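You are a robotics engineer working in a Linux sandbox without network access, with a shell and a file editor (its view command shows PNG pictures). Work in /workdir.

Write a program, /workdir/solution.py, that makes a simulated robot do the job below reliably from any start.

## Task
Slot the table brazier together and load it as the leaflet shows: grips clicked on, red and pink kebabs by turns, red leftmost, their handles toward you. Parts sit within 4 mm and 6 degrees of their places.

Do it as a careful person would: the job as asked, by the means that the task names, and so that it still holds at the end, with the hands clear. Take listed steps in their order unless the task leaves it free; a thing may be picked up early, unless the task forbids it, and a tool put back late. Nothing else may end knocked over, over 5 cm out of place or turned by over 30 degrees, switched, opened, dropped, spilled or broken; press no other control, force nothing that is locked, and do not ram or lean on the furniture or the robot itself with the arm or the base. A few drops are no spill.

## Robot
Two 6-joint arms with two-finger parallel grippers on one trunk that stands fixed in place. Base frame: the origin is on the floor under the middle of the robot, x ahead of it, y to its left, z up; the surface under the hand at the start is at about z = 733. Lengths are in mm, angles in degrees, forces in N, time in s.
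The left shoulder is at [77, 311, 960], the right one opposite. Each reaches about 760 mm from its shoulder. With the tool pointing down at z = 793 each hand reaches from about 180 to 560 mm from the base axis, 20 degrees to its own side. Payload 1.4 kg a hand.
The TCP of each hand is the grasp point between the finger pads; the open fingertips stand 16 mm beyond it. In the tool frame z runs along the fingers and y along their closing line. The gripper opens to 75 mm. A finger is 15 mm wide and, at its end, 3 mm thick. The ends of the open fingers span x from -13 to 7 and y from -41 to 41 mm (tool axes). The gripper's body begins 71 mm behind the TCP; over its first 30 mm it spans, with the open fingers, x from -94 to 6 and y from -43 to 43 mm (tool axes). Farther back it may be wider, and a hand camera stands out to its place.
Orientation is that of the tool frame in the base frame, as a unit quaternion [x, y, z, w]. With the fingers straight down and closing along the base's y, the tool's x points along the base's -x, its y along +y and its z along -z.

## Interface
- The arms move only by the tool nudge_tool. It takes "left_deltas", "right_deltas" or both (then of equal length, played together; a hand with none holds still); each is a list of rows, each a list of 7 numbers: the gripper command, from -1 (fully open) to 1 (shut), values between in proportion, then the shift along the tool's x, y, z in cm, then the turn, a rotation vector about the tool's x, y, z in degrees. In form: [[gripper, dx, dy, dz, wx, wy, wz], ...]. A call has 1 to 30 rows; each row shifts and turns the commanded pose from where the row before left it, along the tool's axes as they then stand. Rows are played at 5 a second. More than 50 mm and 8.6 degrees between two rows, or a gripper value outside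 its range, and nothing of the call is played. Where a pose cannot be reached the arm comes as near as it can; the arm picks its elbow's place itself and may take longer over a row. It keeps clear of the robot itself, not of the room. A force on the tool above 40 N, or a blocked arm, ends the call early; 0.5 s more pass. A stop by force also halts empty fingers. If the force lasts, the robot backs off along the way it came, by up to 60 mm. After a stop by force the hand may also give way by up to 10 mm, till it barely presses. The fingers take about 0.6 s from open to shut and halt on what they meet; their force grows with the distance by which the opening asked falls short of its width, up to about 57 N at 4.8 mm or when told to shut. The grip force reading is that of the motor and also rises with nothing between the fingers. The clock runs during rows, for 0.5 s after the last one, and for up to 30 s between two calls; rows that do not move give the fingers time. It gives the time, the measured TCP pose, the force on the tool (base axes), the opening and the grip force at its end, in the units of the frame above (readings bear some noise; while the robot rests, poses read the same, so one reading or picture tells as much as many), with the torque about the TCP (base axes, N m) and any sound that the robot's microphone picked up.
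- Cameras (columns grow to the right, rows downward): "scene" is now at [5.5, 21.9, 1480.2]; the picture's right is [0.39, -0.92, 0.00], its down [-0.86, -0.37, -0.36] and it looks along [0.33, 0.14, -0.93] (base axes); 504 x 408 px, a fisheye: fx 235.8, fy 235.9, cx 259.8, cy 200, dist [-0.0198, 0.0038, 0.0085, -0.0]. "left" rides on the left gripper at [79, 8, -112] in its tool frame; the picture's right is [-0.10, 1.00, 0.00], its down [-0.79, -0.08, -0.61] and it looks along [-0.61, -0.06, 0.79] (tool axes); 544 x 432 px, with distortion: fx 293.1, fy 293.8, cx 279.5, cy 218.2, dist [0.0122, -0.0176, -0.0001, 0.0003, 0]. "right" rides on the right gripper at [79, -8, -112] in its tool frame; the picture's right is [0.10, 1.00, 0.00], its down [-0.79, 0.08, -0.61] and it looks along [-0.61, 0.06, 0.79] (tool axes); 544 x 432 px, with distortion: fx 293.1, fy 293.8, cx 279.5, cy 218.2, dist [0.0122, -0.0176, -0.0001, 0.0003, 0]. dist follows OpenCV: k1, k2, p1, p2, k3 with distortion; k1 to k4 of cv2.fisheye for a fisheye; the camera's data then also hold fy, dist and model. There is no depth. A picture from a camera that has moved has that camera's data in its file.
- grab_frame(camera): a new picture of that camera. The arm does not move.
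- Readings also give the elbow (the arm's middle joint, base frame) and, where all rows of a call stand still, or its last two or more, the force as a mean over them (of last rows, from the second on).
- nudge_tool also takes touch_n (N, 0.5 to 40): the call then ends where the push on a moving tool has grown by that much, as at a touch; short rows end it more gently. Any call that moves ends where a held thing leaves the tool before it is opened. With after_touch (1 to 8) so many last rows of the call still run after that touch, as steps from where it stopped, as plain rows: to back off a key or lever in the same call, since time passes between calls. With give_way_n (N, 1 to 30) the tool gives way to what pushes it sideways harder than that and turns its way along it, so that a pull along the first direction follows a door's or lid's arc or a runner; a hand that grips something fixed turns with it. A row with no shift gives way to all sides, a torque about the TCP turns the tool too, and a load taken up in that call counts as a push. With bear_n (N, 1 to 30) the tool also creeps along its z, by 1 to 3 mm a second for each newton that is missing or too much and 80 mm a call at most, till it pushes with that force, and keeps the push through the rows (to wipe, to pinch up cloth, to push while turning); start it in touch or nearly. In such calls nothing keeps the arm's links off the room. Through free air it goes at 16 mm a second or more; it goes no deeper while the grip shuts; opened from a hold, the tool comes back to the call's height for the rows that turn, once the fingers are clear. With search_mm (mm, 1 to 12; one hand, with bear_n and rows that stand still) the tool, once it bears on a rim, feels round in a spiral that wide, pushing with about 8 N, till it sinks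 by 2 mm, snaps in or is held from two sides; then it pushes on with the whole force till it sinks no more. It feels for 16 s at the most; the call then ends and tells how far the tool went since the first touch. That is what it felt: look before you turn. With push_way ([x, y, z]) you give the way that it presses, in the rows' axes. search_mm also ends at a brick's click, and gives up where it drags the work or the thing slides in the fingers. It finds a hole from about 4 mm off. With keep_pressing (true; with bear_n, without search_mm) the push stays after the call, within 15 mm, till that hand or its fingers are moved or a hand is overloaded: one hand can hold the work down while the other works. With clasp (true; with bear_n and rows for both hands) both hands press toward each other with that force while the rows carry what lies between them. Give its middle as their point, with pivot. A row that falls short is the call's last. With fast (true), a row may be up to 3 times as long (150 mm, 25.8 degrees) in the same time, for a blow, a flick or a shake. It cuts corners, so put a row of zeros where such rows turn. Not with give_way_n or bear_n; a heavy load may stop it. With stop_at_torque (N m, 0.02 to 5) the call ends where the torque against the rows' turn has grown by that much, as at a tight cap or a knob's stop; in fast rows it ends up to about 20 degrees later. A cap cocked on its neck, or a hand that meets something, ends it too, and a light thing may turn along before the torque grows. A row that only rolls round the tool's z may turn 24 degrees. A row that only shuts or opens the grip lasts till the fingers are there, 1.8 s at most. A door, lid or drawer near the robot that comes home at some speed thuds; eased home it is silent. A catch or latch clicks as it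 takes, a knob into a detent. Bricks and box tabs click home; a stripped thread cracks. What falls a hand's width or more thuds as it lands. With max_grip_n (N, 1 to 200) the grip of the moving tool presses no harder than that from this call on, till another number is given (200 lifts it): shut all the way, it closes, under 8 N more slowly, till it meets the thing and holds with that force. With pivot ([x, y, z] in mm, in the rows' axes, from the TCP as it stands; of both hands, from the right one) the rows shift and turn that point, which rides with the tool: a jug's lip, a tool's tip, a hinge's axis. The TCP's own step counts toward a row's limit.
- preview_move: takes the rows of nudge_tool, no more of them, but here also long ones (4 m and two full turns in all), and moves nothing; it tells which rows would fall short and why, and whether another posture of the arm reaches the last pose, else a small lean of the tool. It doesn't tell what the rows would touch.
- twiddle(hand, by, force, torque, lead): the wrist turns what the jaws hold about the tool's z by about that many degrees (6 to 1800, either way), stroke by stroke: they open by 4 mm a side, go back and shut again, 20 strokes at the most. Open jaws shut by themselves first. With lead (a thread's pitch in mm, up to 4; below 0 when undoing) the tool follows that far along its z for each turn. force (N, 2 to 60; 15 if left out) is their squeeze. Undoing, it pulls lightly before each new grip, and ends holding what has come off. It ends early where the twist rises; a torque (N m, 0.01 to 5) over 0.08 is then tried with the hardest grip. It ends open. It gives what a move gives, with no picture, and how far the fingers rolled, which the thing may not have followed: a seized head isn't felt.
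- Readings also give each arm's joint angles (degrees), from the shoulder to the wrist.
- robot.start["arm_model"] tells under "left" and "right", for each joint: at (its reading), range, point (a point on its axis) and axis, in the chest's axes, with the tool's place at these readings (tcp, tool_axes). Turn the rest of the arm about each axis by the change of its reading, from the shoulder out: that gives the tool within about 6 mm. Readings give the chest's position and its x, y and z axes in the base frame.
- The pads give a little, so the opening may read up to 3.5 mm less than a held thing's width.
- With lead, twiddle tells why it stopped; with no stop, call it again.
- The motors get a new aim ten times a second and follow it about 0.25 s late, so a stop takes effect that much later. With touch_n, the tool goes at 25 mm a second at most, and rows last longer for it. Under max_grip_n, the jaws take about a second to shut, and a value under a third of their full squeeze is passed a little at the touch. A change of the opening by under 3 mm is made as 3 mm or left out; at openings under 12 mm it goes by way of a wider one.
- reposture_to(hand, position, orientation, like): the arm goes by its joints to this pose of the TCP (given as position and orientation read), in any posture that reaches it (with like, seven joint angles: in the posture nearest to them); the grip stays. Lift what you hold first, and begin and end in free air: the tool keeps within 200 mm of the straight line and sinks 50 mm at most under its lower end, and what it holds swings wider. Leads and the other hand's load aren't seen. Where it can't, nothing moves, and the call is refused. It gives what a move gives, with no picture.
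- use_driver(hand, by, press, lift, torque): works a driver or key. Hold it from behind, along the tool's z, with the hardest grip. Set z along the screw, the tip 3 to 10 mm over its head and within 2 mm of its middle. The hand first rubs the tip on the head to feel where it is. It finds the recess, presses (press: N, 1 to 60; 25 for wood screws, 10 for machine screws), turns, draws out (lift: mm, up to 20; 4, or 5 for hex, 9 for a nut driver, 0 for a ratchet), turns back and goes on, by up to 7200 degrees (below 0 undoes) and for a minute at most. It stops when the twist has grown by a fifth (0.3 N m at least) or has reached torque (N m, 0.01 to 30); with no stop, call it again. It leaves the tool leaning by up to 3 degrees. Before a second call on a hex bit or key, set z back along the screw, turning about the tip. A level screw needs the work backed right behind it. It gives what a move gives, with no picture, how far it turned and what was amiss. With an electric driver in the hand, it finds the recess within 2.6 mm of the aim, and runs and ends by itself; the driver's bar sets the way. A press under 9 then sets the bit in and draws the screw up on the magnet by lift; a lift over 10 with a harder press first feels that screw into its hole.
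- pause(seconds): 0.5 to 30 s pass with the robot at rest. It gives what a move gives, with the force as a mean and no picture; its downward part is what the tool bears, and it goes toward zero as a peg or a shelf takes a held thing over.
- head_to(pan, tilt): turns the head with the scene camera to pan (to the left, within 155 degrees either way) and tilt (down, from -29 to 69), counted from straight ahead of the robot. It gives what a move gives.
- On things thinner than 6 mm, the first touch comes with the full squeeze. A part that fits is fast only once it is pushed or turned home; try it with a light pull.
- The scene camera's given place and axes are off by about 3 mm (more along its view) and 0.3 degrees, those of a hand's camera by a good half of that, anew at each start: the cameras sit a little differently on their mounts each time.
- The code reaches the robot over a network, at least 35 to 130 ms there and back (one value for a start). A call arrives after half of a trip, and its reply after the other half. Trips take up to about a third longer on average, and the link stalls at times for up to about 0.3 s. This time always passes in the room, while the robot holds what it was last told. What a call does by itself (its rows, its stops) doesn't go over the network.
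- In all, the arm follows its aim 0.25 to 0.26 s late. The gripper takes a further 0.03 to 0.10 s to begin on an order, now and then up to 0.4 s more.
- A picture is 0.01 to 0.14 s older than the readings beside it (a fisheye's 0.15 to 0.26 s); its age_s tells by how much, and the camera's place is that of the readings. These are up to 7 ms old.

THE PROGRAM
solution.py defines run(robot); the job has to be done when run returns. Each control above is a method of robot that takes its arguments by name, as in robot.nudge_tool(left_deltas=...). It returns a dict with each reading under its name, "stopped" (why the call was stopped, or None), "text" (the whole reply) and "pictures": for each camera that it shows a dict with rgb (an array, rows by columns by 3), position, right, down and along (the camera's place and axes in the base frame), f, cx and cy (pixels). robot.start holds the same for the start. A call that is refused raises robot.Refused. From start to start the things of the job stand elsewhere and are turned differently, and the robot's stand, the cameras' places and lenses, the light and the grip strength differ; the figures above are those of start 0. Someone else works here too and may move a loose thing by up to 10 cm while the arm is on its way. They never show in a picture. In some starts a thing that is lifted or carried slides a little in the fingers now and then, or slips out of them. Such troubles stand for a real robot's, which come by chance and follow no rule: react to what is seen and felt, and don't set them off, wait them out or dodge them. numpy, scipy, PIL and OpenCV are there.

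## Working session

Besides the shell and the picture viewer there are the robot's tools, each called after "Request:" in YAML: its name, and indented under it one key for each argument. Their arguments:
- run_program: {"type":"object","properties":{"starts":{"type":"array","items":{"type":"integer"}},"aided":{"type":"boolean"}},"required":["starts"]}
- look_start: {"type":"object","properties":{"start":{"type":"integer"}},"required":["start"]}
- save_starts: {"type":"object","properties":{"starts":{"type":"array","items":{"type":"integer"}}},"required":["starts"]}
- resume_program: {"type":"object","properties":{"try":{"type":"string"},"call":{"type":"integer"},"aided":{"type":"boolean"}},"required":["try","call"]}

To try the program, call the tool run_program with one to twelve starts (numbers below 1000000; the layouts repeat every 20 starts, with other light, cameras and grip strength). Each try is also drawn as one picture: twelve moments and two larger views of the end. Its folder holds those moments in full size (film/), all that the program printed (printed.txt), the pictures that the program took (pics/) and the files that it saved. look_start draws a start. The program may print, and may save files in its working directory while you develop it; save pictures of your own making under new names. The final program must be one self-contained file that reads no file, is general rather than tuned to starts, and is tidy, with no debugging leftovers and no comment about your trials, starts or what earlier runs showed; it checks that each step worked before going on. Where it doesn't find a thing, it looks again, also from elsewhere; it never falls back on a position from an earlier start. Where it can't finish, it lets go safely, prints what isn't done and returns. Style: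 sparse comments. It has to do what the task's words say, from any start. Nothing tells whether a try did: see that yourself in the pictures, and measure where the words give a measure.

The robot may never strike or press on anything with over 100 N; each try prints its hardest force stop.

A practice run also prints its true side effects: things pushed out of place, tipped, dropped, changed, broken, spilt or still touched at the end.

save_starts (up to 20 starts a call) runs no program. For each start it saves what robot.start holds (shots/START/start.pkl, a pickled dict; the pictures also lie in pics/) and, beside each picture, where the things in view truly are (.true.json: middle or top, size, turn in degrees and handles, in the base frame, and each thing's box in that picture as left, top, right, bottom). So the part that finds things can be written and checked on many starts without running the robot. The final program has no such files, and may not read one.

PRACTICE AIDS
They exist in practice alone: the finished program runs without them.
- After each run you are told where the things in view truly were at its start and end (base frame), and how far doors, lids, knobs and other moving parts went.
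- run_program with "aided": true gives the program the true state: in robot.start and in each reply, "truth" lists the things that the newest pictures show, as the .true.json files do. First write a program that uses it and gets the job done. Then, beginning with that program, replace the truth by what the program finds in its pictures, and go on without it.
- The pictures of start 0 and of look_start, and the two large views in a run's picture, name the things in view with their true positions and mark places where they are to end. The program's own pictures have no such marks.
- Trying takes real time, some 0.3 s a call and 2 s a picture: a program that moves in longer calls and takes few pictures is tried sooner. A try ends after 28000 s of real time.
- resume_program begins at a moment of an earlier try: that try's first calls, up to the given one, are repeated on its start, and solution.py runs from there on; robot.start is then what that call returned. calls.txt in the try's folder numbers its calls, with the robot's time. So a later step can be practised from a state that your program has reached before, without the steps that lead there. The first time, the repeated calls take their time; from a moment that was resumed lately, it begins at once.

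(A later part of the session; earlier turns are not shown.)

```bash
cd /workdir; cat src/j_job.py; cat dev/t12.py
```

```text
from i_handling import *  # DEV


# ---------------------------------------------------------------- job

def stage(kind, spots, rise, entry, play, dip=0, hops=((0, 0),), halt=0, steps=(-3,), safe=4.5, turns=(0, 180),
          snap=False, on=None, rails=0):
    """One picture of the leaflet. The spots are in the frame of the base, whose x points to the robot's left.
    A part comes in from `rise` above its spot, meets its guides at `entry` and is within them `dip` lower; if it
    catches, it is tried a little aside, by each of the `hops`. It is aimed anew at the height `halt`, with the
    fingertips no lower than `rails` over the table, and goes on down by the heights in `steps`. It may be let go
    below `safe`, from where its weight takes it home, and is left with `play`."""
    return SimpleNamespace(**locals())


def notches(xs):
    return [shift(x, 0, FLOOR + SIDE_RISE + NOTCH + 1) @ turn("z", -90) for x in xs]


AROUND = ((0, 0), (0, 1.5), (0, -1.5), (2, 0), (-2, 0))
ACROSS = [(0, y) for y in (0, 0.7, -0.7, 1.4, -1.4, 0, 2.1, -2.1)]
STAGES = [
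    stage("end_plate", [shift(x, 0, FLOOR) @ turn("z", 90) for x in (END_X, -END_X)], 55, 20,
          (0.6, 0.5, 0.6, 1, 0.2, 0.3), 10, AROUND, safe=9),
    stage("side_plate", [shift(0, y, FLOOR + SIDE_RISE) for y in (SIDE_Y, -SIDE_Y)], 88, 65,
          (0.7, 0.7, 0.6, 1, 0.2, 0.3), 10, AROUND, 42, (24, 10, -3), 18),
    stage("grate", [shift(0, 0, FLOOR + LEDGE)], 100, 70, (9, 9, 0.6, 0.2, 0.2, 9), 10, halt=7),
    stage("briquette", [shift(x, 0, FLOOR + LEDGE + 18.8) for x in (68, -68)], 90, 12, (9, 9, 0.7, 2, 0.5, 9),
          halt=2, steps=(), safe=14, rails=FLOOR + LEDGE + 15),
    stage("grip", [shift(x, 0, FLOOR + TAB_TOP - 16) @ turn("z", 90) for x in (END_X, -END_X)], 50, 16,
          (1, 0.5, 1, 1, 1, 1), 5, ACROSS, safe=9.5, snap=True, on="end_plate"),
    stage("red_kebab", notches(NOTCHES[::-2]), 45, 8, (9, 1, 0.7, 3, 0.5, 0.7), steps=(-1.5,), turns=(0,)),
    stage("pink_kebab", notches(NOTCHES[-2::-2]), 45, 8, (9, 1, 0.7, 3, 0.5, 0.7), steps=(-1.5,), turns=(0,))]
# A skewer that is on edge is let go at a slant, from where it tips flat.
SLANTS = [shift(0, 1.6 * side, 5) @ turn("x", 21 * side) for side in (1, -1)]
PARTS = [stage.kind for stage in STAGES]
PASSING, GIVE_UP = 6.0, 7
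SMALL = ("briquette", "grip")
MOVABLE = SMALL + ("grate",)
TROUBLES = (Setback, ArithmeticError, LookupError, ValueError)


def by_air(kind, g):
    """Whether a thing held in this grasp goes straight to the other hand, rather than by way of the table."""
    return "plate" in kind or g.style == "ends"


def reach_cost(belief, bases):
    """How awkward the hardest seats are for each pose of the base, by grasps in which their parts can come."""
    bases, total = bases @ turn("z", 180 * (heading(bases) < 0)), 0
    for stage, spot in ((STAGES[1], 1), (STAGES[2], 0), (STAGES[5], 0), (STAGES[6], 0)):
        choices, names, best = grasps(stage.kind), belief.named(stage.kind), 8
        plain = choices.cost == 0
        for hand, angle in itertools.product(HANDS, stage.turns):
            usable = np.full(plain.sum(), stage.kind == "side_plate" or not names)
            for name in names:
                picks = grasps_at(hand, stage.kind, belief.pose(name))[plain]
                usable |= np.isfinite(rate(belief, hand, name, belief.pose(name), picks, 0, 4, 3.5))
            tools = (bases @ stage.spots[spot] @ turn("z", angle))[:, None] @ choices.pose[plain][usable]
            costs = awkwardness(belief, hand, tools, shift(z=stage.rise) @ tools, 4) + (hand == "right") * (spot == 1)
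            best = np.minimum(best, costs.min(1, initial=8))
        total = total + best ** 3
    return np.cbrt(total)


def floor_room(belief, names, points):
    """Distance of points on the table from the footprints of the named things."""
    free = np.uint8(relief(belief, names) == 0)
    signed = cv2.distanceTransform(free, cv2.DIST_L2, 5) - cv2.distanceTransform(1 - free, cv2.DIST_L2, 5)
    return 2 * sample(signed, cells(points))


def rim_room(belief, names, bases):
    """Room between the named things and the rim of the base, for each of its poses."""
    ring = np.array(rounded(150, 102.5, 10))
    rim = np.vstack([np.linspace(a, b, int(norm(a - b) / 14) + 1, False) for a, b in zip(ring, np.roll(ring, 1, 0))])
    return floor_room(belief, names, carry(bases, np.c_[rim, np.zeros(len(rim))])).min(1)


def plan_slide(belief, leeway):
    """Poses that slide the base past its neighbours till it lies across, with all its seats in reach.
    Parts that are easily moved may be in the way, at a price."""
    start, loose = belief.pose("base"), belief.named(*MOVABLE)
    askew = abs(wrap(heading(start) - 90, 180))
    if askew < 15.5 and reach_cost(belief, start[None])[0] < 2.8 + leeway:
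        return []
    axes = span(120, 8), span(128, 8), span(110 if askew > 40 else 20 + 5 * round(askew / 5), 5)
    dx, dy, angle = grid(*axes)
    poses = shift(dx, dy) @ start @ turn("z", angle)
    room = rim_room(belief, set(belief.things) - {"base", *loose}, poses)
    crowding = np.minimum(np.exp((14 - room) / 5), 1e4)
    spacing = np.array([rim_room(belief, [name], poses) for name in loose]).reshape(-1, len(poses))
    large = np.array([name == "grate" for name in loose])
    hindrance = crowding + (5 + 5 * large) @ ramp(spacing, 18, 8)
    index = np.arange(len(poses)).reshape([len(axis) for axis in axes])
    edges = []
    for step in list(itertools.product((-1, 0, 1), repeat=3))[14:]:
        a, b = (index[tuple(slice(max(s * k, 0), n + min(s * k, 0)) for k, n in zip(step, index.shape))].ravel()
                for s in (1, -1))
        edges.append((norm(np.array(step) * (8, 8, 12)) * (1 + (hindrance[a] + hindrance[b]) / 4), a, b))
    weight, a, b = np.concatenate(edges, 1)
    graph = coo_matrix((weight, (a.astype(int), b.astype(int))), (len(poses),) * 2)
    cost, before = dijkstra(graph, False, len(poses) // 2, return_predecessors=True)
    askew = np.abs(wrap(heading(poses) - 90, 180))
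    hemmed = (120 + 200 * large) @ ramp(spacing + 12 * large[:, None], 32, 20)
    cost += np.where(askew < 14, 60 * crowding + hemmed + 2 * askew, np.inf)
    cost += 5 * np.maximum(np.abs(poses[:, 0, 3] - 485) - 20, 0)
    goals = np.r_[np.argsort(cost)[:400], np.argsort(cost + 1e4 * (poses[:, 0, 3] > 495))[:400]]
    route = [goals[np.argmin(cost[goals] + 20 * np.maximum(reach_cost(belief, poses[goals]), 2) ** 3)]]
    while before[route[-1]] >= 0:
        route.append(before[route[-1]])
    note("slide", poses[route[0]][:2, 3], heading(poses[route[0]]), room[route[::-1]].round(), reach_cost(belief, poses[route[:1]]))  # DEV
    return list(poses[route[-2::-1]])


def blockers(belief, route):
    """The parts that the base would brush on its route, or hem in at the end."""
    rooms = {name: rim_room(belief, [name], np.array(route)) for name in belief.named(*MOVABLE) * bool(route)}
    return [name for name, room in rooms.items() if room.min() < 8 or room[-1] < 20 * (name != "grate")]


class Job(Handler):
    """Works through the leaflet."""

    def __init__(self, robot):
        super().__init__(robot)
        self.setbacks, self.slides, self.route, self.relayed = 0, 0, [], []

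    def slide_base(self, route):
        """Pinches the rim of the base and slides it along the first part of the route."""
        B, choices, route = self.belief, grasps("base"), route[:9]
        costs = np.array([[rate(B, hand, "base", T, choices) for T in [B.pose("base")] + route]
                          for hand in HANDS]).max(1) + choices.cost
        move = to_vector(inv(B.pose("base")) @ route[-1])
        push = unit(np.r_[move[:2], 130 * move[5] * DEG])
        costs += np.abs(130 * push[2] - choices.pose[:, 0, 3] * push[1] + choices.pose[:, 1, 3] * push[0]) / 50
        if not np.isfinite(costs.min()):
            if len(route) == 1:
                raise Setback("no hold on the base")
            return self.slide_base(route[:len(route) // 2])
        k, best = np.unravel_index(costs.argmin(), costs.shape)
        hand, g = HANDS[k], choices[best]
        self.seize(hand, "base", g)
        local = inv(B.pose("base")) @ B.pose(hand)
        try:
            for T in route:
                if self.glide(hand, T @ local, 45):
                    raise Setback("the base is stuck")
            self.settle(hand, T @ local, 1.5, 5)
            note("slid", to_vector(inv(T) @ B.pose("base")), self.trim[hand])  # DEV
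        finally:
            self.let_go(hand, "base")
            T = B.pose("base")
            B.put("base", "base", shift(*T[:2, 3], TABLE) @ turn("z", heading(T)), [5, 5, 0.4, 0.1, 0.1, 2.5])
        self.glide(hand, shift(z=60) @ B.pose(hand))
        self.confirm("base", hand, "scene")

    def places(self, stage):
        """The ways in which a part may sit in the first free spot of a stage."""
        facing = turn("z", 0 if heading(self.belief.pose("base")) > 0 else 180)
        taken = {place.spot: name for name, place in self.placed.items()}
        slants = SLANTS if stage.kind in map(KINDS.get, self.belief.on_edge - set(self.placed)) else [np.eye(4)]
        for k, spot in enumerate(stage.spots):
            if (stage.kind, k) not in taken:
                on = taken.get((stage.on, k), "base")
                pose = (facing if on == "base" else inv(self.placed[on].pose) @ facing) @ spot
                return [SimpleNamespace(stage=stage, on=on, pose=pose @ turn("z", angle), spot=(stage.kind, k),
                                        slant=slant) for angle in stage.turns for slant in slants]
        return []

    def strays(self):
        """The parts that lie loose on or in the brazier."""
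        B = self.belief
        loose = [name for name in B.named(*PARTS) if name not in self.placed and B.things[name].parent not in HANDS]
        points = {name: carry(B.relative(name, "base")[0], B.shape(name).skin) for name in loose}
        return [name for name in loose if (np.abs(points[name][:, :2]) < (140, 92)).all(1).any()]

    def is_free(self, place):
        path = shift(z=np.arange(0, place.stage.rise, 5)) @ self.belief.pose(place.on) @ place.pose
        return distance_to(self.belief, self.strays(), carry(path, SHAPES[place.stage.kind].skin), 5).min() > 4

    def seat_costs(self, hand, name, places, choices, **limits):
        B, costs = self.belief, np.full((len(places), len(choices)), np.inf)
        usable = np.isin(choices.style, ("flat", "edge"))
        held = choices[usable]
        held.pose = held.held
        for row, place in zip(costs, places * int(usable.any())):
            T = shift(z=9 * bool(place.stage.rails)) @ B.pose(place.on) @ place.pose @ place.slant
            row[usable] = rate(B, hand, name, T, held, place.stage.rise, **limits)
            if len(place.stage.hops) > 1:
                # Pushed by a hand that leans much, a part locks in its guides.
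                row[usable] += (tilt(T @ held.pose) / 39) ** 10
        return costs

    def onward_costs(self, name, places):
        """For each hand and grasp: the cost of seating the thing, and of doing so or else passing it on."""
        choices, onward = grasps(KINDS[name]), {}
        direct = {hand: self.seat_costs(hand, name, places, choices).min(0) for hand in HANDS}
        for hand in HANDS:
            theirs, costs = direct[OTHER[hand]], direct[hand].copy()
            theirs = np.where(theirs <= np.sort(theirs)[5], theirs, np.inf)
            for k in np.flatnonzero((choices.style == "flat") & (costs > 2 * PASSING)):
                g = choices[k]
                taken = taking_costs(hand, g, inv(g.held), choices, theirs) if by_air(KINDS[name], g) else theirs
                costs[k] = min(costs[k], 2 * PASSING + min(taken.min(), theirs.min() + 15))
            onward[hand] = costs + choices.cost
        return direct, onward

    def pick_costs(self, hand, name, T):
        """The grasps on a thing at T, and their costs. After setbacks, tighter ones count and chance has a say."""
        choices = grasps_at(hand, self.belief.things[name].kind, T)
        gaps = [gap(pose, choices.pose) for side, thing, pose in self.missed if (side, thing) == (hand, name)]
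        misses = sum((far < 10) & (angle < 12) for far, angle in gaps)
        chance = self.rng.uniform(0, 0.7 * self.setbacks, len(choices)) + 3 * misses ** 2
        chance[straddles(self.belief, self.belief.named("tray", "base"), T @ choices.pose, choices.opening)] = np.inf
        margin = max(2.5 - 0.7 * self.setbacks, 0.3)
        return choices, rate(self.belief, hand, name, T, choices, 0, margin, 2 * margin - 3) + choices.cost + chance

    def choose(self, names, places):
        """The hand, thing and grasp that begin the easiest way to one of the places."""
        B, options, kind = self.belief, [], places[0].stage.kind
        direct, onward = self.onward_costs(names[0], places)
        for name, hand in itertools.product(names, HANDS):
            choices, first = self.pick_costs(hand, name, B.pose(name))
            first += burden(B, name, names)
            options += [(cost + seat, True, hand, name, g) for cost, seat, g in zip(first, direct[hand], choices)]
            options += [(cost + PASSING * (1 if by_air(kind, g) else 4), not by_air(kind, g), hand, name, g)
                        for cost, g in zip(first, choices)]
        best, choice = np.inf, None
        for cost, final, hand, name, g in sorted(options, key=lambda option: option[0]):
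            if not final and cost + onward[OTHER[hand]].min() < best:
                cost += taking_costs(hand, g, inv(g.held), grasps(kind), onward[OTHER[hand]]).min()
            elif not final:
                continue
            if cost < best:
                best, choice = cost, (hand, name, g)
        if choice is None:
            raise Setback(f"no way to take a {kind} to its place")
        note("choose", choice[:2], choice[2].style, to_vector(choice[2].pose), round(best, 1))  # DEV
        return choice

    def actual_grasp(self, hand, name):
        grasp = np.array([self.grasp[hand]], GRASP).view(np.recarray)
        grasp.held[0] = inv(self.belief.relative(name, hand)[0])
        return grasp

    def free_spots(self, hand, name, worth=lambda poses: 0):
        """Poses on free parts of the table in which the hand can leave the thing, the best first."""
        B, shape, g = self.belief, self.belief.shape(name), self.actual_grasp(hand, name)[0]
        rest = np.eye(4) if g.style == "flat" else self.origin[name]
        rest = shift(*-carry(rest, [shape.middle])[0]) @ rest
        low, high = B.fence + (230, -250)
        x, y, angle = self.rng.uniform((B.front, low, 0), (560, high, 360), (20000, 3)).T
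        poses = grounded(shape, shift(x, y) @ turn("z", angle) @ rest)
        points = carry(poses, shape.skin[::len(shape.skin) // 60 + 1])
        room = floor_room(B, set(B.things) - {name}, points).min(1)
        free = (room > 12) & ((points[..., :2] > (B.front + 12, low)) & (points[..., 1:2] < high)).all((1, 2))
        for T in self.route:
            swept = inside(SHAPES["base"], carry(inv(T), points[free] * (1, 1, 0) + (TABLE + 6) * UP)).min(1)
            free[free] = swept > (28 if KINDS[name] in SMALL else 14)
        poses, room = poses[free], room[free]
        costs = awkwardness(B, hand, poses @ g.held, shift(z=60) @ poses @ g.held)
        costs += (KINDS[name] in SMALL) * np.maximum(32 - room, 0) / 5
        poses, costs = poses[np.isfinite(costs)][:1200], costs[np.isfinite(costs)][:1200]
        if not len(poses):
            return []
        costs += worth(poses) + np.abs(poses[:, 1, 3]) / 150 + self.rng.uniform(0, 1, len(costs))
        roomy = (T for T in poses[np.argsort(costs)[:250]]
                 if clearance(B, hand, T @ g.held, g.opening, (name, OTHER[hand]), {}, sink=20) > 9)
        return list(itertools.islice(roomy, 30))

    def relay(self, hand, name, places):
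        """Sets the thing down where either hand can take it anew and reach its place."""
        B, shape = self.belief, self.belief.shape(name)
        direct, onward = self.onward_costs(name, places)
        for h, (k, g) in itertools.product(HANDS, enumerate(grasps(KINDS[name]))):
            if by_air(KINDS[name], g):
                direct[h][k] = PASSING + taking_costs(h, g, inv(g.held), grasps(KINDS[name]), onward[OTHER[h]]).min()
            direct[h][k] = min(direct[h][k], 40)

        def worth(poses):
            rests, best = np.array([settled(shape, T) for T in poses]), 99
            for h in HANDS:
                choices = grasps_at(h, KINDS[name], rests[0])
                usable = np.isfinite(choices.cost)
                tools = rests[:, None] @ choices.pose[usable]
                costs = awkwardness(B, h, tools, shift(z=50) @ tools) + (choices.cost + direct[h])[usable]
                best = np.minimum(best, costs.min(1))
            return best

        spots = self.free_spots(hand, name, worth)
        costs = [min((self.pick_costs(h, name, settled(shape, T))[1] + direct[h]).min() for h in HANDS) for T in spots]
        if not np.isfinite(costs).any():
            raise Setback(f"no spot to leave {name} for another grasp")
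        note("relay", to_vector(spots[np.argmin(costs)]), np.round(costs[:8], 1), min(costs))  # DEV
        self.lower(hand, name, spots[np.argmin(costs + np.arange(len(costs)) / 20)])

    def carry_on(self, hand, name, due):
        """Seats the held thing or, if this grasp can't or its place is not ready for it, passes it on."""
        kind = KINDS[name]
        places = self.places(next(stage for stage in STAGES if stage.kind == kind))
        costs = self.seat_costs(hand, name, places, self.actual_grasp(hand, name), least=0, tightest=-3)[:, 0]
        note("put", name, hand, places[0].spot, costs.round(1))  # DEV
        ready = kind == due.kind and self.is_free(places[0])
        if ready and costs.min() > 1.5 * PASSING and by_air(kind, self.grasp[hand]):
            meeting = self.meeting(hand, name, grasps(kind), self.onward_costs(name, places)[1][OTHER[hand]])
            if meeting:
                return self.hand_over(hand, name, *meeting)
            self.setbacks += 1
        if ready and np.isfinite(costs.min()):
            return self.put(hand, name, places[costs.argmin()])
        self.relayed.append(name)
        self.setbacks += self.relayed.count(name) > 3
        if "plate" in kind:
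            return self.lower(hand, name, self.origin[name])
        return self.relay(hand, name, places)

    def clear_away(self, name):
        """Picks up a thing that is in the way."""
        if KINDS[name] == "grip" and name not in self.inspected:
            self.inspect(name)
        T = self.belief.pose(name)
        options = [(cost, hand, g) for hand in HANDS for g, cost in zip(*self.pick_costs(hand, name, T))]
        cost, hand, g = min(options, key=lambda option: option[0])
        if not np.isfinite(cost):
            raise Setback(f"no way to move {name} aside")
        self.pick(hand, name, g)

    def at_hand(self, kind):
        """The parts of a kind that are still to be placed and whose poses are known well."""
        return [name for name in self.belief.named(kind) if name not in self.placed
                and (kind != "end_plate" or name in self.inspected)]

    def fetch(self, places):
        """Picks up a part for the places; what lies loose in the brazier comes first."""
        kind = places[0].stage.kind
        for name in self.strays():
            if KINDS[name] != kind:
                return self.clear_away(name)
        if not self.at_hand(kind):
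            for name in set(self.belief.named(kind)) - set(self.placed):
                self.forget(name)
            self.search(kind)
        if not self.at_hand(kind):
            raise Setback(f"no {kind} found")
        for name in sorted(set(self.at_hand(kind)) - self.inspected) * (kind == "grip"):
            self.inspect(name)
        names = self.at_hand(kind)
        urgent = [name for name in names if name in self.strays() or name in self.belief.on_edge]
        self.pick(*self.choose(urgent or names, places))

    def sits(self, name):
        misfit = self.misfit(name, self.placed[name]) if name in self.belief.things else np.full(6, 99)
        return norm(misfit[:3]) < 3.2 and norm(misfit[3:]) < 5 and name not in self.belief.on_edge

    def reconsider(self, name):
        """Settles by pictures from two sides whether a part is off its place or only seemed to be."""
        B, place, shots = self.belief, self.placed[name], []
        B.loosen(name, [2] * 6, shift(*centre(B, name)))
        for _ in range(2):
            self.glance(carry(B.pose(name), B.shape(name).corners), shots, (230, 330))
        seated = copy.deepcopy(B)
        seated.on_edge.discard(name)
        seated.put(name, KINDS[name], B.relative(place.on, "base")[0] @ place.pose, [0.6] * 6, "base")
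        trials = [(recall(seated, shots, name) + 0.04, seated), (max(recall(B, shots, name), 0.6), B)]
        note("reconsider", name, [round(t[0], 2) for t in trials], self.misfit(name, place))  # DEV
        adopt_best(B, trials)

    def reopen(self):
        """Counts the parts that do not sit in their places as not placed."""
        for name in list(self.placed):
            if name in self.belief.things and not self.sits(name):
                self.reconsider(name)
            if not self.sits(name):
                print(f"{name} does not sit right")
                del self.placed[name]

    def check(self):
        """Looks the finished brazier over from two sides."""
        B, shots = self.belief, []
        for name in self.placed:
            B.loosen(name, [0.7] * 6, shift(*centre(B, name)))
        points = carry(B.pose("base"), np.c_[rounded(140, 120, 40), [100] * 16])
        for _ in range(2):
            if self.glance(points, shots, (300, 400)):
                for name in B.named("grip", "red_kebab", "pink_kebab"):
                    found = track(B, self.view, name, self.slack(name))
                    note("check", name, round(found.seen), round(found.quality, 2), self.misfit(name, self.placed[name]))  # DEV
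                    if found.seen > 15 and found.quality < 0.4:
                        raise Lost(name)
        self.reopen()

    def step(self):
        """Makes the next move. Returns whether the job is done."""
        B = self.belief
        if "base" not in B.things or not self.calibrated:
            self.search(*COUNTS)
            return False
        self.reopen()
        holding = [(hand, name) for hand in HANDS for name in B.held(hand)]
        if not holding:
            self.route = [] if self.placed else plan_slide(B, 1.0 * self.slides)
        due = next(filter(self.places, STAGES), None)
        if holding:
            self.carry_on(*holding[0], due)
        elif blockers(B, self.route):
            self.clear_away(blockers(B, self.route)[0])
        elif self.route:
            self.slides += 1
            self.slide_base(self.route)
        elif due:
            self.fetch(self.places(due))
        else:
            self.check()
            return not any(map(self.places, STAGES))
        return False

    def back_off(self):
        """Ends all pressing and lifts low hands clear."""
        B = self.belief
        for hand in HANDS:
            self.trim[hand] = np.zeros(6)
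            if B.pressing[hand]:
                self.bear(hand, 0.0)
            if not B.held(hand) and not self.asked[hand]:
                self.jaws(hand, B.opening[hand] + 16)
            if B.pose(hand)[2, 3] < TALLEST or clearance(B, hand, B.pose(hand), ignore=[OTHER[hand]]) < 10:
                rising = shift(z=[50, 35, 20, 0]) @ B.pose(hand)
                self.glide(hand, rising[np.argmax(B.solve(hand, rising)[1] > 0)], 50)

    def recover(self, setback):
        """Looks at everything anew, and more closely at a thing that fell or was lost from sight."""
        B, name, shots = self.belief, getattr(setback, "name", None), []
        self.back_off()
        dropped = sorted(set(self.fallen) - set(self.placed))
        self.search()
        for other in dropped:
            self.find_fallen(other)
        if name not in B.things:
            return
        if KINDS[name] == "grip":
            self.inspected.discard(name)
        parent = B.things[name].parent
        if parent in HANDS:
            B.loosen(name, [8, 1, 8, 3, 20, 3], B.pose(parent))
            return self.confirm(name, "scene", parent)
        for _ in range(2):
            if self.glance(carry(B.pose(name), B.shape(name).corners), shots, (250, 350)):
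                found = track(B, self.view, name, ([10, 10, 6, 6, 6, 8], shift(*centre(B, name))))
                if shows(found) and found.quality > 0.65:
                    return
        if name != "base":
            self.give_up_on(name)
            self.find_fallen(name)
        elif not self.placed:
            self.forget(name)

    def set_down(self, hand, name):
        """Leaves the held thing on a free spot, or else on whatever lies right below it."""
        B, spots = self.belief, self.free_spots(hand, name)[:3]
        spots.insert(0 if "plate" in name else 3, self.origin[name])
        for T in spots:
            with contextlib.suppress(*TROUBLES):
                if B.held(hand):
                    self.lower(hand, name, T)
        if B.held(hand):
            drops = shift(z=-np.arange(0, 400, 2.0))
            points = carry(drops @ B.pose(name), B.shape(name).skin)
            room = np.minimum(distance_to(B, set(B.things) - {name}, points, 5), points[..., 2] - TABLE).min(1)
            self.glide(hand, drops[np.argmax(room < 1)] @ B.pose(hand), 40, contact=True)
            self.let_go(hand, name)
            self.glide(hand, shift(z=60) @ B.pose(hand))

    def retire(self):
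        """Sets down whatever is still held and takes the hands away."""
        for hand in HANDS:
            with contextlib.suppress(*TROUBLES):
                self.back_off()
            for name in self.belief.held(hand):
                with contextlib.suppress(*TROUBLES):
                    self.set_down(hand, name)
            with contextlib.suppress(*TROUBLES):
                self.park(hand)

    def work(self):
        setback, furthest, moves = None, 0, 0
        while self.setbacks <= GIVE_UP and moves < 45:
            try:
                if setback:
                    self.recover(setback)
                setback = None
                if self.step():
                    break
            except TROUBLES as trouble:
                note(__import__("traceback").format_exc())  # DEV
                print(f"setback: {trouble}")
                setback, self.setbacks = trouble, self.setbacks + 1
            moves += 1
            if len(self.placed) > furthest:
                furthest, self.setbacks, moves = len(self.placed), 0, 0
        self.retire()
        left = [name for name, kind in KINDS.items() if kind in PARTS and name not in self.placed]
        print("not done: " + ", ".join(left) if left else "the brazier is assembled and loaded")


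def run(robot):
    Job(robot).work()
from mock import *
from j_job import *
def load(run,n):
    R=Job(Mock(19)); R.__dict__.update(pickle.load(open(glob.glob(f'/workdir/runs/{run}*/ck{n}.pk')[0],'rb'))); return R
import glob
def why(B,h,name,T,G,rise=0,top=8):
    tools=T@G.pose; lifted=shift(z=np.maximum(headroom(B,name,T,tools),np.maximum(G.lift,rise)))@tools
    c=awkwardness(B,h,tools,lifted)+G.cost
    for k in np.argsort(c)[:top]:
        if np.isfinite(c[k]):
            pts=carry(np.array([tools[k],lifted[k]]),hand_shape(h,G.opening[k]).skin)
            d={n:distance_to(B,[n],pts).min().round(1) for n in B.things if n!=name}
            print(h,k,c[k].round(1),G.pose[k][:3,3],G.pose[k][:3,2],'low',lowest(h,tools[k:k+1],G.opening[k:k+1]),{n:float(v) for n,v in d.items() if v<9},clearance(B,h,np.array([tools[k],lifted[k]]),G.opening[k],(name,OTHER[h]),{},12,12))
if __name__=='__main__':
    R=load('021',205); B=R.belief; name='briquette1'
    for h in HANDS:
        why(B,h,name,B.pose(name),grasps_at(h,'briquette',B.pose(name)),top=3)
        for p in R.places(STAGES[3]): why(B,h,name,B.pose('base')@p.pose,grasps('briquette'),90,4)
```

```bash
cd /workdir; cat src/g_looking.py; ls runs/062_start233 | head -40; cd dev; python3 lg.py 062_start233 80 110 -p | cut -c1-220 | head -90
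```

```text
from f_motion import *  # DEV
def note(*words): pass  # DEV


# ---------------------------------------------------------------- looking

LANDMARKS = ("base", "grate", "briquette", "end_plate", "side_plate", "grip", "tray", "red_kebab", "pink_kebab")


def centre(belief, name):
    return carry(belief.pose(name), [belief.shape(name).middle])[0]


def viewpoints(belief, hand, targets, distances, rng, count=500):
    """Random tool poses from which the hand's camera sees one of the points past the fingers."""
    targets = np.atleast_2d(targets)
    targets = targets[rng.integers(len(targets), size=count)]
    way = targets - shoulder(hand)
    joints = np.zeros((count, 6))
    joints[:, 0] = np.arctan2(way[:, 1], way[:, 0]) / DEG
    joints[:, 3:] = rng.uniform((25, -45, -105), (105, 45, 105), (count, 3))
    tools = forward(hand, joints)
    rays = unit(np.c_[rng.uniform(-0.38, -0.1, count), rng.uniform(-0.2, 0.2, count), np.ones(count)])
    seen = CAMERA_PLACE[hand] + rays * rng.uniform(*distances, (count, 1))
    tools[:, :3, 3] = targets - np.einsum("nij,nj->ni", tools[:, :3, :3], seen)
    joints, spare = belief.solve(hand, tools)
    return joints[spare > 6]


def doubt_after(belief, view, names, H, root):
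    """Log volume of the uncertainty of H x that a picture of these things would leave."""
    information = np.eye(root.shape[1])
    E = visible_edges(belief, view, names)
    if E is not None:
        J = np.einsum("nk,nkr->nr", E.across, linearise(belief, view, E, root)[1])
        information += (J.T * E.count * np.where(norm(E.contrast) > 0, 0.5, 0.15) / E.sigma ** 2) @ J
    A = H @ root
    return np.linalg.slogdet(A @ np.linalg.solve(information, A.T) + 0.04 * np.eye(len(H)))[1] / 2


class Watcher(Rig):
    """Keeps the belief true to the pictures."""

    def __init__(self, robot):
        super().__init__(robot)
        self.rng, self.calibrated = np.random.default_rng(0), set()

    def slack(self, name):
        """How a thing may have moved unnoticed, and about which pose."""
        seated = self.belief.things[name].parent
        return ([2, 2, 3, 2, 2, 2] if seated else [6, 6, 0.3, 0.3, 0.3, 4]), shift(*centre(self.belief, name))

    def explain(self, view, focus=(), extra=3):
        """Fits the things in focus and a few others. Returns the fits by name, and how well they agree."""
        B, names = self.belief, self.belief.named(*LANDMARKS)
        E = visible_edges(B, view, names)
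        weight = np.zeros(len(names)) if E is None else np.bincount(
            E.owner, E.count * np.where(norm(E.contrast) > 0, 1, 0.3), len(names))
        others = [names[k] for k in np.argsort(-weight) if weight[k] > 6 and names[k] not in focus]
        anchors = [name for name in others if B.things[name].parent not in HANDS]
        if anchors and B.spread(view.key, anchors[0])[3:].max() > 1.0:
            fit(B, view, anchors[:6])
        fits = {name: track(B, view, name) for name in others[:extra]}
        fits.update({name: track(B, view, name, self.slack(name)) for name in focus})
        telling = [(f.quality, f.seen) for name, f in fits.items() if B.things[name].parent != view.camera]
        quality, seen = np.array(telling + [(0.75, 5)]).T
        return fits, quality @ seen / seen.sum()

    def observe(self, camera, focus=(), extra=3):
        """Takes a picture and explains it, if need be by an error of the arms. Returns the fits by name."""
        self.view = self.picture(camera)
        B, view = self.belief, self.view
        if camera in HANDS and not B.held(camera) and B.spread(view.key, camera)[1] > 0.12:
            fit(B, view, [camera])
        before = copy.deepcopy(B)
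        fits, agreement = self.explain(view, focus, extra)
        arms = {camera, *(B.things[name].parent for name in focus)} & self.calibrated
        for size in (0.25, 1.0) * bool(arms):
            if agreement < 0.72:
                best = copy.deepcopy(vars(B))
                vars(B).update(copy.deepcopy(vars(before)))
                for hand in arms:
                    B.doubt_arm(hand, size)
                refits, better = self.explain(view, focus, extra)
                note("doubt", arms, round(agreement, 2), round(better, 2), better > max(agreement + 0.08, 0.7), size, *[B.value(h, "quirk") for h in arms])  # DEV
                if better > max(agreement + 0.08, 0.7):
                    fits, agreement = refits, better
                    for found in fits.values():
                        found.moved = True
                else:
                    vars(B).update(best)
        return fits

    def aim_camera(self, hand, targets, names, H, distances=(230, 330), margin=35.0, tries=14):
        """Takes the hand to where a picture of the named things tells most about H x."""
        B = self.belief
        joints = viewpoints(B, hand, targets, distances, self.rng)[:90]
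        if len(joints):
            joints = joints[clearance(B, hand, B.true_tool(hand, joints), reach=margin + 5) >= margin][:tries]
        variance, axes = np.linalg.eigh(B.P)
        root, here, costs = axes * np.sqrt(np.maximum(variance, 0)), B.joints[hand], []
        for candidate in joints:
            B.joints[hand] = candidate
            costs.append(doubt_after(B, self.lens[hand], names, H, root) + 0.25 * effort(hand, here, candidate))
        B.joints[hand] = here
        for k in np.argsort(costs)[:3]:
            if plan_path(B, hand, joints[k], 0.75 * margin) is not None:
                self.travel(hand, joints[k], 0.75 * margin)
                return True
        return False

    def calibrate(self, hand, views=6):
        """Learns how the arm's readings err, from views of the things on its side of the table."""
        B = self.belief
        names = B.named(*LANDMARKS)
        targets = [centre(B, n) for n in names if (centre(B, n)[1] - 30) * SIDE[hand] > -120]
        H = np.vstack([np.eye(len(B.x))[B.blocks[hand, part]] / np.c_[ARM_ERRORS[part]] * 6
                       for part in ("zero", "sag", "stand")])
        for k in range(views):
            wary = B.spread(hand)[3:].max() > 1.0
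            if self.aim_camera(hand, targets, names, H, (330, 400) if wary else (230, 340), 80 if wary else 45):
                self.observe(hand, extra=6)
        self.park(hand)


COUNTS = dict(leaflet=1, tray=1, base=1, grate=1, rack=1, side_plate=2, red_kebab=3, pink_kebab=3, briquette=2, grip=2,
              end_plate=2)
KINDS = {kind + (str(k + 1) if count > 1 else ""): kind for kind, count in COUNTS.items() for k in range(count)}
TALLEST = TABLE + 132


class Finder(Watcher):
    """Finds the things that the belief lacks."""

    def __init__(self, robot):
        super().__init__(robot)
        self.inspected, self.origin, self.fallen = set(), {}, {}

    def missing(self, *kinds):
        return [name for name, kind in KINDS.items() if kind in kinds and name not in self.belief.things]

    def forget(self, name):
        self.belief.things.pop(name, None)
        self.belief.on_edge.discard(name)
        self.inspected.discard(name)

    def give_up_on(self, name):
        """Keeps only a note of where the thing was last."""
        self.fallen[name] = self.belief.pose(name)
        self.forget(name)

    def overview(self, pan):
        self.take(self.robot.head_to(pan=pan, tilt=58))
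        B = self.belief
        self.view = self.picture("scene")
        for name in B.named("base", "tray"):
            track(B, self.view, name, ([45, 45, 0.3, 0.2, 0.2, 10], shift(*centre(B, name))))
        shot, spots = Snapshot(B, self.view), table_spots(150, TABLE)
        if not B.things:
            B.front = np.percentile(spots[shot.lookup(shot.like, spots, channel=WOOD) > 0.6, 0], 1) - 8
        for name in B.named("grate", "briquette", "grip", "red_kebab", "pink_kebab", "end_plate"):
            if B.things[name].parent is None and is_gone(B, shot, name):
                self.forget(name)
        note("fills", *FILLS); FILLS.clear()  # DEV
        return shot

    def glance(self, points, shots, distances, steep=0.8):
        """Adds a picture of the points by a free hand, from a side that the earlier ones were not taken from."""
        B, options, target = self.belief, [], points.mean(0)
        seen = unit(np.array([B.mounts["scene"][:3, 3]] + [shot.pose[:3, 3] for shot in shots]) - target)
        for hand in [hand for hand in HANDS if not B.held(hand) and target[1] * SIDE[hand] > -150]:
            lens, joints = self.lens[hand], viewpoints(B, hand, target, distances, self.rng, 800)[:200]
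            if len(joints):
                tools = B.true_tool(hand, joints)
                cameras = tools @ B.mounts[hand]
                uv = lens.project(carry(inv(cameras), points))
                shown = (lens.inside(uv, 15) > sample(silhouette(B, lens, B.pose(lens.key), [hand], 8), uv)).mean(1)
                ways = unit(cameras[:, :3, 3] - target)
                novelty = np.minimum(np.arccos((ways @ seen.T).max(1)) / DEG, 25)
                costs = 2 * effort(hand, B.joints[hand], joints) - novelty - 80 * shown - target[1] * SIDE[hand] / 10
                costs += 12 * np.maximum(steep - ways[:, 2], 0) / (1 - steep)
                clear = clearance(B, hand, tools, ignore=[OTHER[hand]]) > 30
                options += [(cost, hand, j) for cost, j in zip(costs[clear], joints[clear])]
        for _, hand, joints in sorted(options, key=lambda option: option[0])[:5]:
            if not B.held(OTHER[hand]):
                self.park(OTHER[hand])
            if plan_path(B, hand, joints) is not None:
                self.travel(hand, joints)
                self.observe(hand, extra=4)
                shots.append(Snapshot(B, self.view))
                return True
        return False

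    def spot_all(self, shot):
        for name, kind in KINDS.items():
            if name not in self.belief.things and kind != "end_plate":
                spot(self.belief, shot, name, "racked_sides" if kind == "rack" else kind, self.rng)

    def find_end_plates(self, overview):
        """These may stand, lie or lean, also on one another; it takes several views to tell."""
        B, names, shots = self.belief, self.missing("end_plate"), []
        spots = table_spots(B.front + 20, TABLE + 40)
        dark = overview.lookup(cv2.erode(overview.evidence(B), square(3)), spots, channel=DARK) > 0.5
        if dark.sum() < 15:
            dark = norm(spots - centre(B, "rack") - (130, 0, 0)) < 120
        for views in (4, 3):
            for name in names:
                self.forget(name)
            for _ in range(views):
                self.glance(self.rng.choice(spots[dark], 60), shots, (300, 420))
            agreement = place_end_plates(B, shots or [overview], names, self.rng)
            note("end plates", agreement); TRIALS.clear()  # DEV
            if min(agreement.values()) > 0.42:
                break
        self.inspected |= {name for name in names if agreement[name] > 0.33}

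    def inspect(self, name):
        """Settles from near whether a grip stands or lies, and which side its pocket is on."""
        B, shots = self.belief, []
        for _ in range(3):
            if not self.glance(carry(B.pose(name), B.shape(name).corners), shots, (190, 250)):
                break
            if len(shots) > 1 and settle_grip(B, shots, name):
                note("pocket", name, GRIPS)  # DEV
                return self.inspected.add(name)
            note("unsure", name, GRIPS)  # DEV
        raise Lost(name)

    @contextlib.contextmanager
    def keeping_high(self):
        """Parks the hands, and from then on keeps them above whatever may stand on the table unseen."""
        B = self.belief
        try:
            B.floor = TABLE if B.things else TALLEST
            for hand in HANDS:
                self.park(hand)
            B.floor = TALLEST
            yield
        finally:
            B.floor = TABLE

    def find_fallen(self, name):
        """Looks from above around where a thing was last, and where the head's camera has since taken it to be.
        It may have landed on anything, in any pose."""
        B, kind = self.belief, KINDS[name]
        guesses = [self.fallen[name]] + [B.pose(name)] if name in B.things else [self.fallen[name]]
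        last, guess = (carry(T, [SHAPES[kind].middle])[0] for T in (guesses[0], guesses[-1]))
        likely, shots = guesses[1:], []
        if name in self.origin and norm((self.origin[name] - guesses[0])[:2, 3]) < 100:
            likely.append(self.origin[name])
        with self.keeping_high():
            self.shut_free_hands()
            for near, views in ((guess if norm(guess - last) < 400 else last, 3), (last, 2)):
                self.forget(name)
                for _ in range(views):
                    points = np.c_[circle(SHAPES[kind].radius / 2 + 60, 12, *near[:2]), [TABLE + 40] * 12]
                    self.glance(points, shots, (280, 380), 0.93)
                agreement = place_leaning(B, shots, name, kind, self.rng, near, likely) if shots else 0
                note("fallen", name, near, len(shots), *[f"{to_vector(T).round()} {a:.2f}" for T, a in TRIALS]); TRIALS.clear()  # DEV
                if agreement > 0.66 - 0.03 * len(shots):
                    if kind in ON_EDGE:
                        settle_blade(B, shots, name, 0)
                    note("on edge", B.on_edge)  # DEV
                    return self.inspected.update([name] * (kind == "end_plate"))
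        self.forget(name)

    def search(self, *kinds):
        """Looks over the table by the head's camera, and for missing things of these kinds also by the hands'."""
        B, plain = self.belief, set(kinds) - {"end_plate"}
        with self.keeping_high():
            for pan in (0, 25, -25):
                if pan == 0 or self.missing(*plain):
                    shots = [self.overview(pan)]
                    self.spot_all(shots[0])
            if "tray" in B.things and "rack" in B.things:
                B.fence = np.array([min(B.pose("tray")[1, 3] - 380, -600), B.pose("rack")[1, 3] + 450])
            for hand in sorted(set(HANDS) - self.calibrated, reverse=True):
                self.calibrate(hand)
                self.calibrated.add(hand)
            if self.missing(*kinds):
                self.shut_free_hands()
            for y, x in zip(*grid((330, 0, -330), (320, 600))):
                if self.missing(*plain) and self.glance(np.c_[circle(120, 12, x, y), [TABLE] * 12], shots, (360, 440)):
                    self.spot_all(shots.pop())
            if self.missing(*set(kinds) - plain):
                self.find_end_plates(shots[0])

    def shut_free_hands(self):
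        for hand in HANDS:
            if not self.belief.held(hand):
                self.jaws(hand, 4)
calls.txt
ck0.pk
ck106.pk
ck40.pk
ck53.pk
ck62.pk
ck76.pk
ck87.pk
dev.log
film
film.png
log.pkl
obs
pics
printed.txt
solution.py
  [80] L E1*:53/70/1.3
  at grasp [1.5 1.4 1.8]
  closed 6.0 [1.5 0.3 -3.2 0.1 0.4 -1.1]
  [87] L E1*:57/90/2.0
  in hand 4.8 [2.3 0.9 1.1 -0.4 1. 0.1]
CK 87 E2 clock 173 t=189
  put end_plate1 left ('end_plate', 1) [inf inf]
  [90] L E2:25/79/3.1 p1:18/83/2.3 T:11/52/0.7 E1*:57/84/1.5
  [93] R E2:26/96/1.7 B:15/96/1.6 T:13/88/0.4 E1*:44/86/2.4
  [95] R E2:27/86/1.5 B:15/88/1.1 T:13/90/0.5 E1*:46/89/0.9
  taking [1.6 -0. 1.3]
  closed 2.7 [0.4 -0.3 0.5 0.1 -0.1 0. ]
  !! f_motion.Setback: no way there carry_on:34 carry_on:308 hand_over:161 park:269 travel:255
  !! f_motion.Setback: no way there __enter__:141 keeping_high:236 park:269 travel:255
  !! f_motion.Setback: no way there __enter__:141 keeping_high:236 park:269 travel:255
  !! f_motion.Setback: no way there __enter__:141 keeping_high:236 park:269 travel:255
  !! f_motion.Setback: no way there __enter__:141 keeping_high:236 park:269 travel:255
  !! f_motion.Setback: no way there __enter__:141 keeping_high:236 park:269 travel:255
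  !! f_motion.Setback: no way there __enter__:141 keeping_high:236 park:269 travel:255
  !! f_motion.Setback: no way there __enter__:141 keeping_high:236 park:269 travel:255
CK 106 end t=272
```

```bash
cd /workdir/dev; cat driver.py | head -120; sed -n 90,110p ../runs/062_start233/calls.txt | cut -c1-200; sed -n 1,200p ../src/c_belief.py | grep -n "def " 
```

```text
import sys,os; sys.path[:0]=['/workdir/src','/workdir/dev']
import traceback
from j_job import *
from hook import *
notes(); watch(Watcher)
RESUME=None
STEPS=999
DROPS={}
TOPPLE={}
OFFSET={}
UNTIL=99
class Dev(Job):
    steps=0; doom=None; tested=set(); dice=np.random.default_rng(int(os.getcwd().split('start')[-1])+1000*int(os.getcwd().split('/')[-1][:3]))
    def step(s):
        checkpoint(s,' '.join(map(short,list(s.placed)[-1:]))+f" clock {s.reply['clock']:.0f} "+(errs(s.belief,s.robot.truth) if s.robot.truth else ''))
        Dev.steps+=1
        if Dev.steps>STEPS or len(s.placed)>=UNTIL: raise KeyboardInterrupt
        return Job.step(s)
    def seize(s,hand,name,g):
        Dev.doom=None; Job.seize(s,hand,name,g)
        if name not in Dev.tested and Dev.dice.random()<DROPS.get(KINDS[name],0):
            Dev.doom=30. if Dev.dice.random()<0.3 else Dev.dice.uniform(80,380)
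        Dev.tested.add(name)
    def carry_on(s,hand,name,due):
        if KINDS[name] in TOPPLE and s.belief.things[name].parent:
            ang=TOPPLE.pop(KINDS[name]); B=s.belief; sh=B.shape(name); local=inv(B.relative(name,hand)[0])
            x,y,a=Dev.dice.uniform((230,-150,0),(560,520,360),(8000,3)).T
            rest=shift(x,y)@turn('z',a); P=shift(z=45 if 'kebab' in name else 8)@grounded(sh,rest@turn('x',ang))
            room=floor_room(B,set(B.things)-{name},carry(grounded(sh,rest@turn('x',90)),sh.skin)).min(1)
            ok=np.argsort(-room*((B.solve(hand,P@local)[1]>5)&(B.solve(hand,shift(z=90)@P@local)[1]>5)))[:200]
            k=next(k for k in ok if clearance(B,hand,P[k]@local)>1)
            s.go(hand,shift(z=60)@P[k]@local); s.glide(hand,P[k]@local); log('    TOPPLE',to_vector(P[k]))
            s.jaws(hand,70); s.glide(hand,shift(z=80)@B.pose(hand)); s.jaws(hand,0,6); raise Setback('toppled')
        return Job.carry_on(s,hand,name,due)
    def put(s,hand,name,place):
        if KINDS[name] not in OFFSET: return Job.put(s,hand,name,place)
        p=copy.copy(place); p.pose=place.pose@shift(*OFFSET.pop(KINDS[name])); log('    OFFSET',name)
        Job.put(s,hand,name,p); s.placed[name]=place
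    def play(s,hand,commands,**o):
        B=s.belief
        if Dev.doom is not None and B.held(hand) and commands.any():
            P=forward(hand,commands); way=np.r_[0,np.cumsum(gap(P[:-1],P[1:])[0])]
            if way[-1]>Dev.doom:
                k=int(np.searchsorted(way,Dev.doom)); Dev.doom=None
                Job.play(s,hand,commands[:k+1],**o); s.command[hand]=commands[k]; s.aim[hand]=B.joints[hand]
                log('    DROP',B.held(hand),centre(B,B.held(hand)[0]))
                s.jaws(hand,min(75,B.opening[hand]+30)); s.jaws(hand,0,6)
                return 'the held thing left the tool'
            Dev.doom-=way[-1]
        return Job.play(s,hand,commands,**o)
def run(robot):
    R=Dev(Recorder(robot))
    if RESUME: restore(R,*RESUME)
    try: R.work()
    except KeyboardInterrupt: pass
    except Exception: log(traceback.format_exc())
    checkpoint(R,'end')
90 181.5 s grab_frame
91 182.7 s nudge_tool
92 185.9 s nudge_tool
93 186.0 s grab_frame
94 187.2 s nudge_tool
95 187.3 s grab_frame
96 189.6 s nudge_tool
97 190.6 s nudge_tool
98 191.6 s nudge_tool
99 192.8 s nudge_tool
100 193.8 s nudge_tool
101 195.6 s nudge_tool
102 224.1 s nudge_tool
103 225.3 s nudge_tool
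104 226.2 s nudge_tool
105 228.2 s nudge_tool
106 231.8 s nudge_tool
18:    def __init__(self):
31:    def renew(self, key, sigma):
39:    def value(self, *key):
42:    def fade(self, key, keep, sigma):
49:    def read(self, hand, tool, opening):
56:    def quirk_share(self, hand, joints):
59:    def doubt_arm(self, hand, size):
64:    def held(self, hand):
67:    def torques(self, hand, joints, links=True):
87:    def joint_error(self, hand, joints):
94:    def stand(self, hand):
97:    def true_tool(self, hand, joints):
100:    def solve(self, hand, T):
108:    def locate(self, name):
131:    def pose(self, name):
134:    def shape(self, name):
139:    def named(self, *kinds):
142:    def put(self, name, kind, T, sigma, parent=None):
147:    def attach(self, name, parent):
155:    def loosen(self, name, sigma, axes=None):
161:    def relative(self, name, other, at=np.eye(4)):
166:    def spread(self, name, other=None, at=np.eye(4)):
170:    def constrain(self, name, other, wanted, sigma, at=np.eye(4)):
178:    def solids(self, names, near=None, reach=0.0):
```

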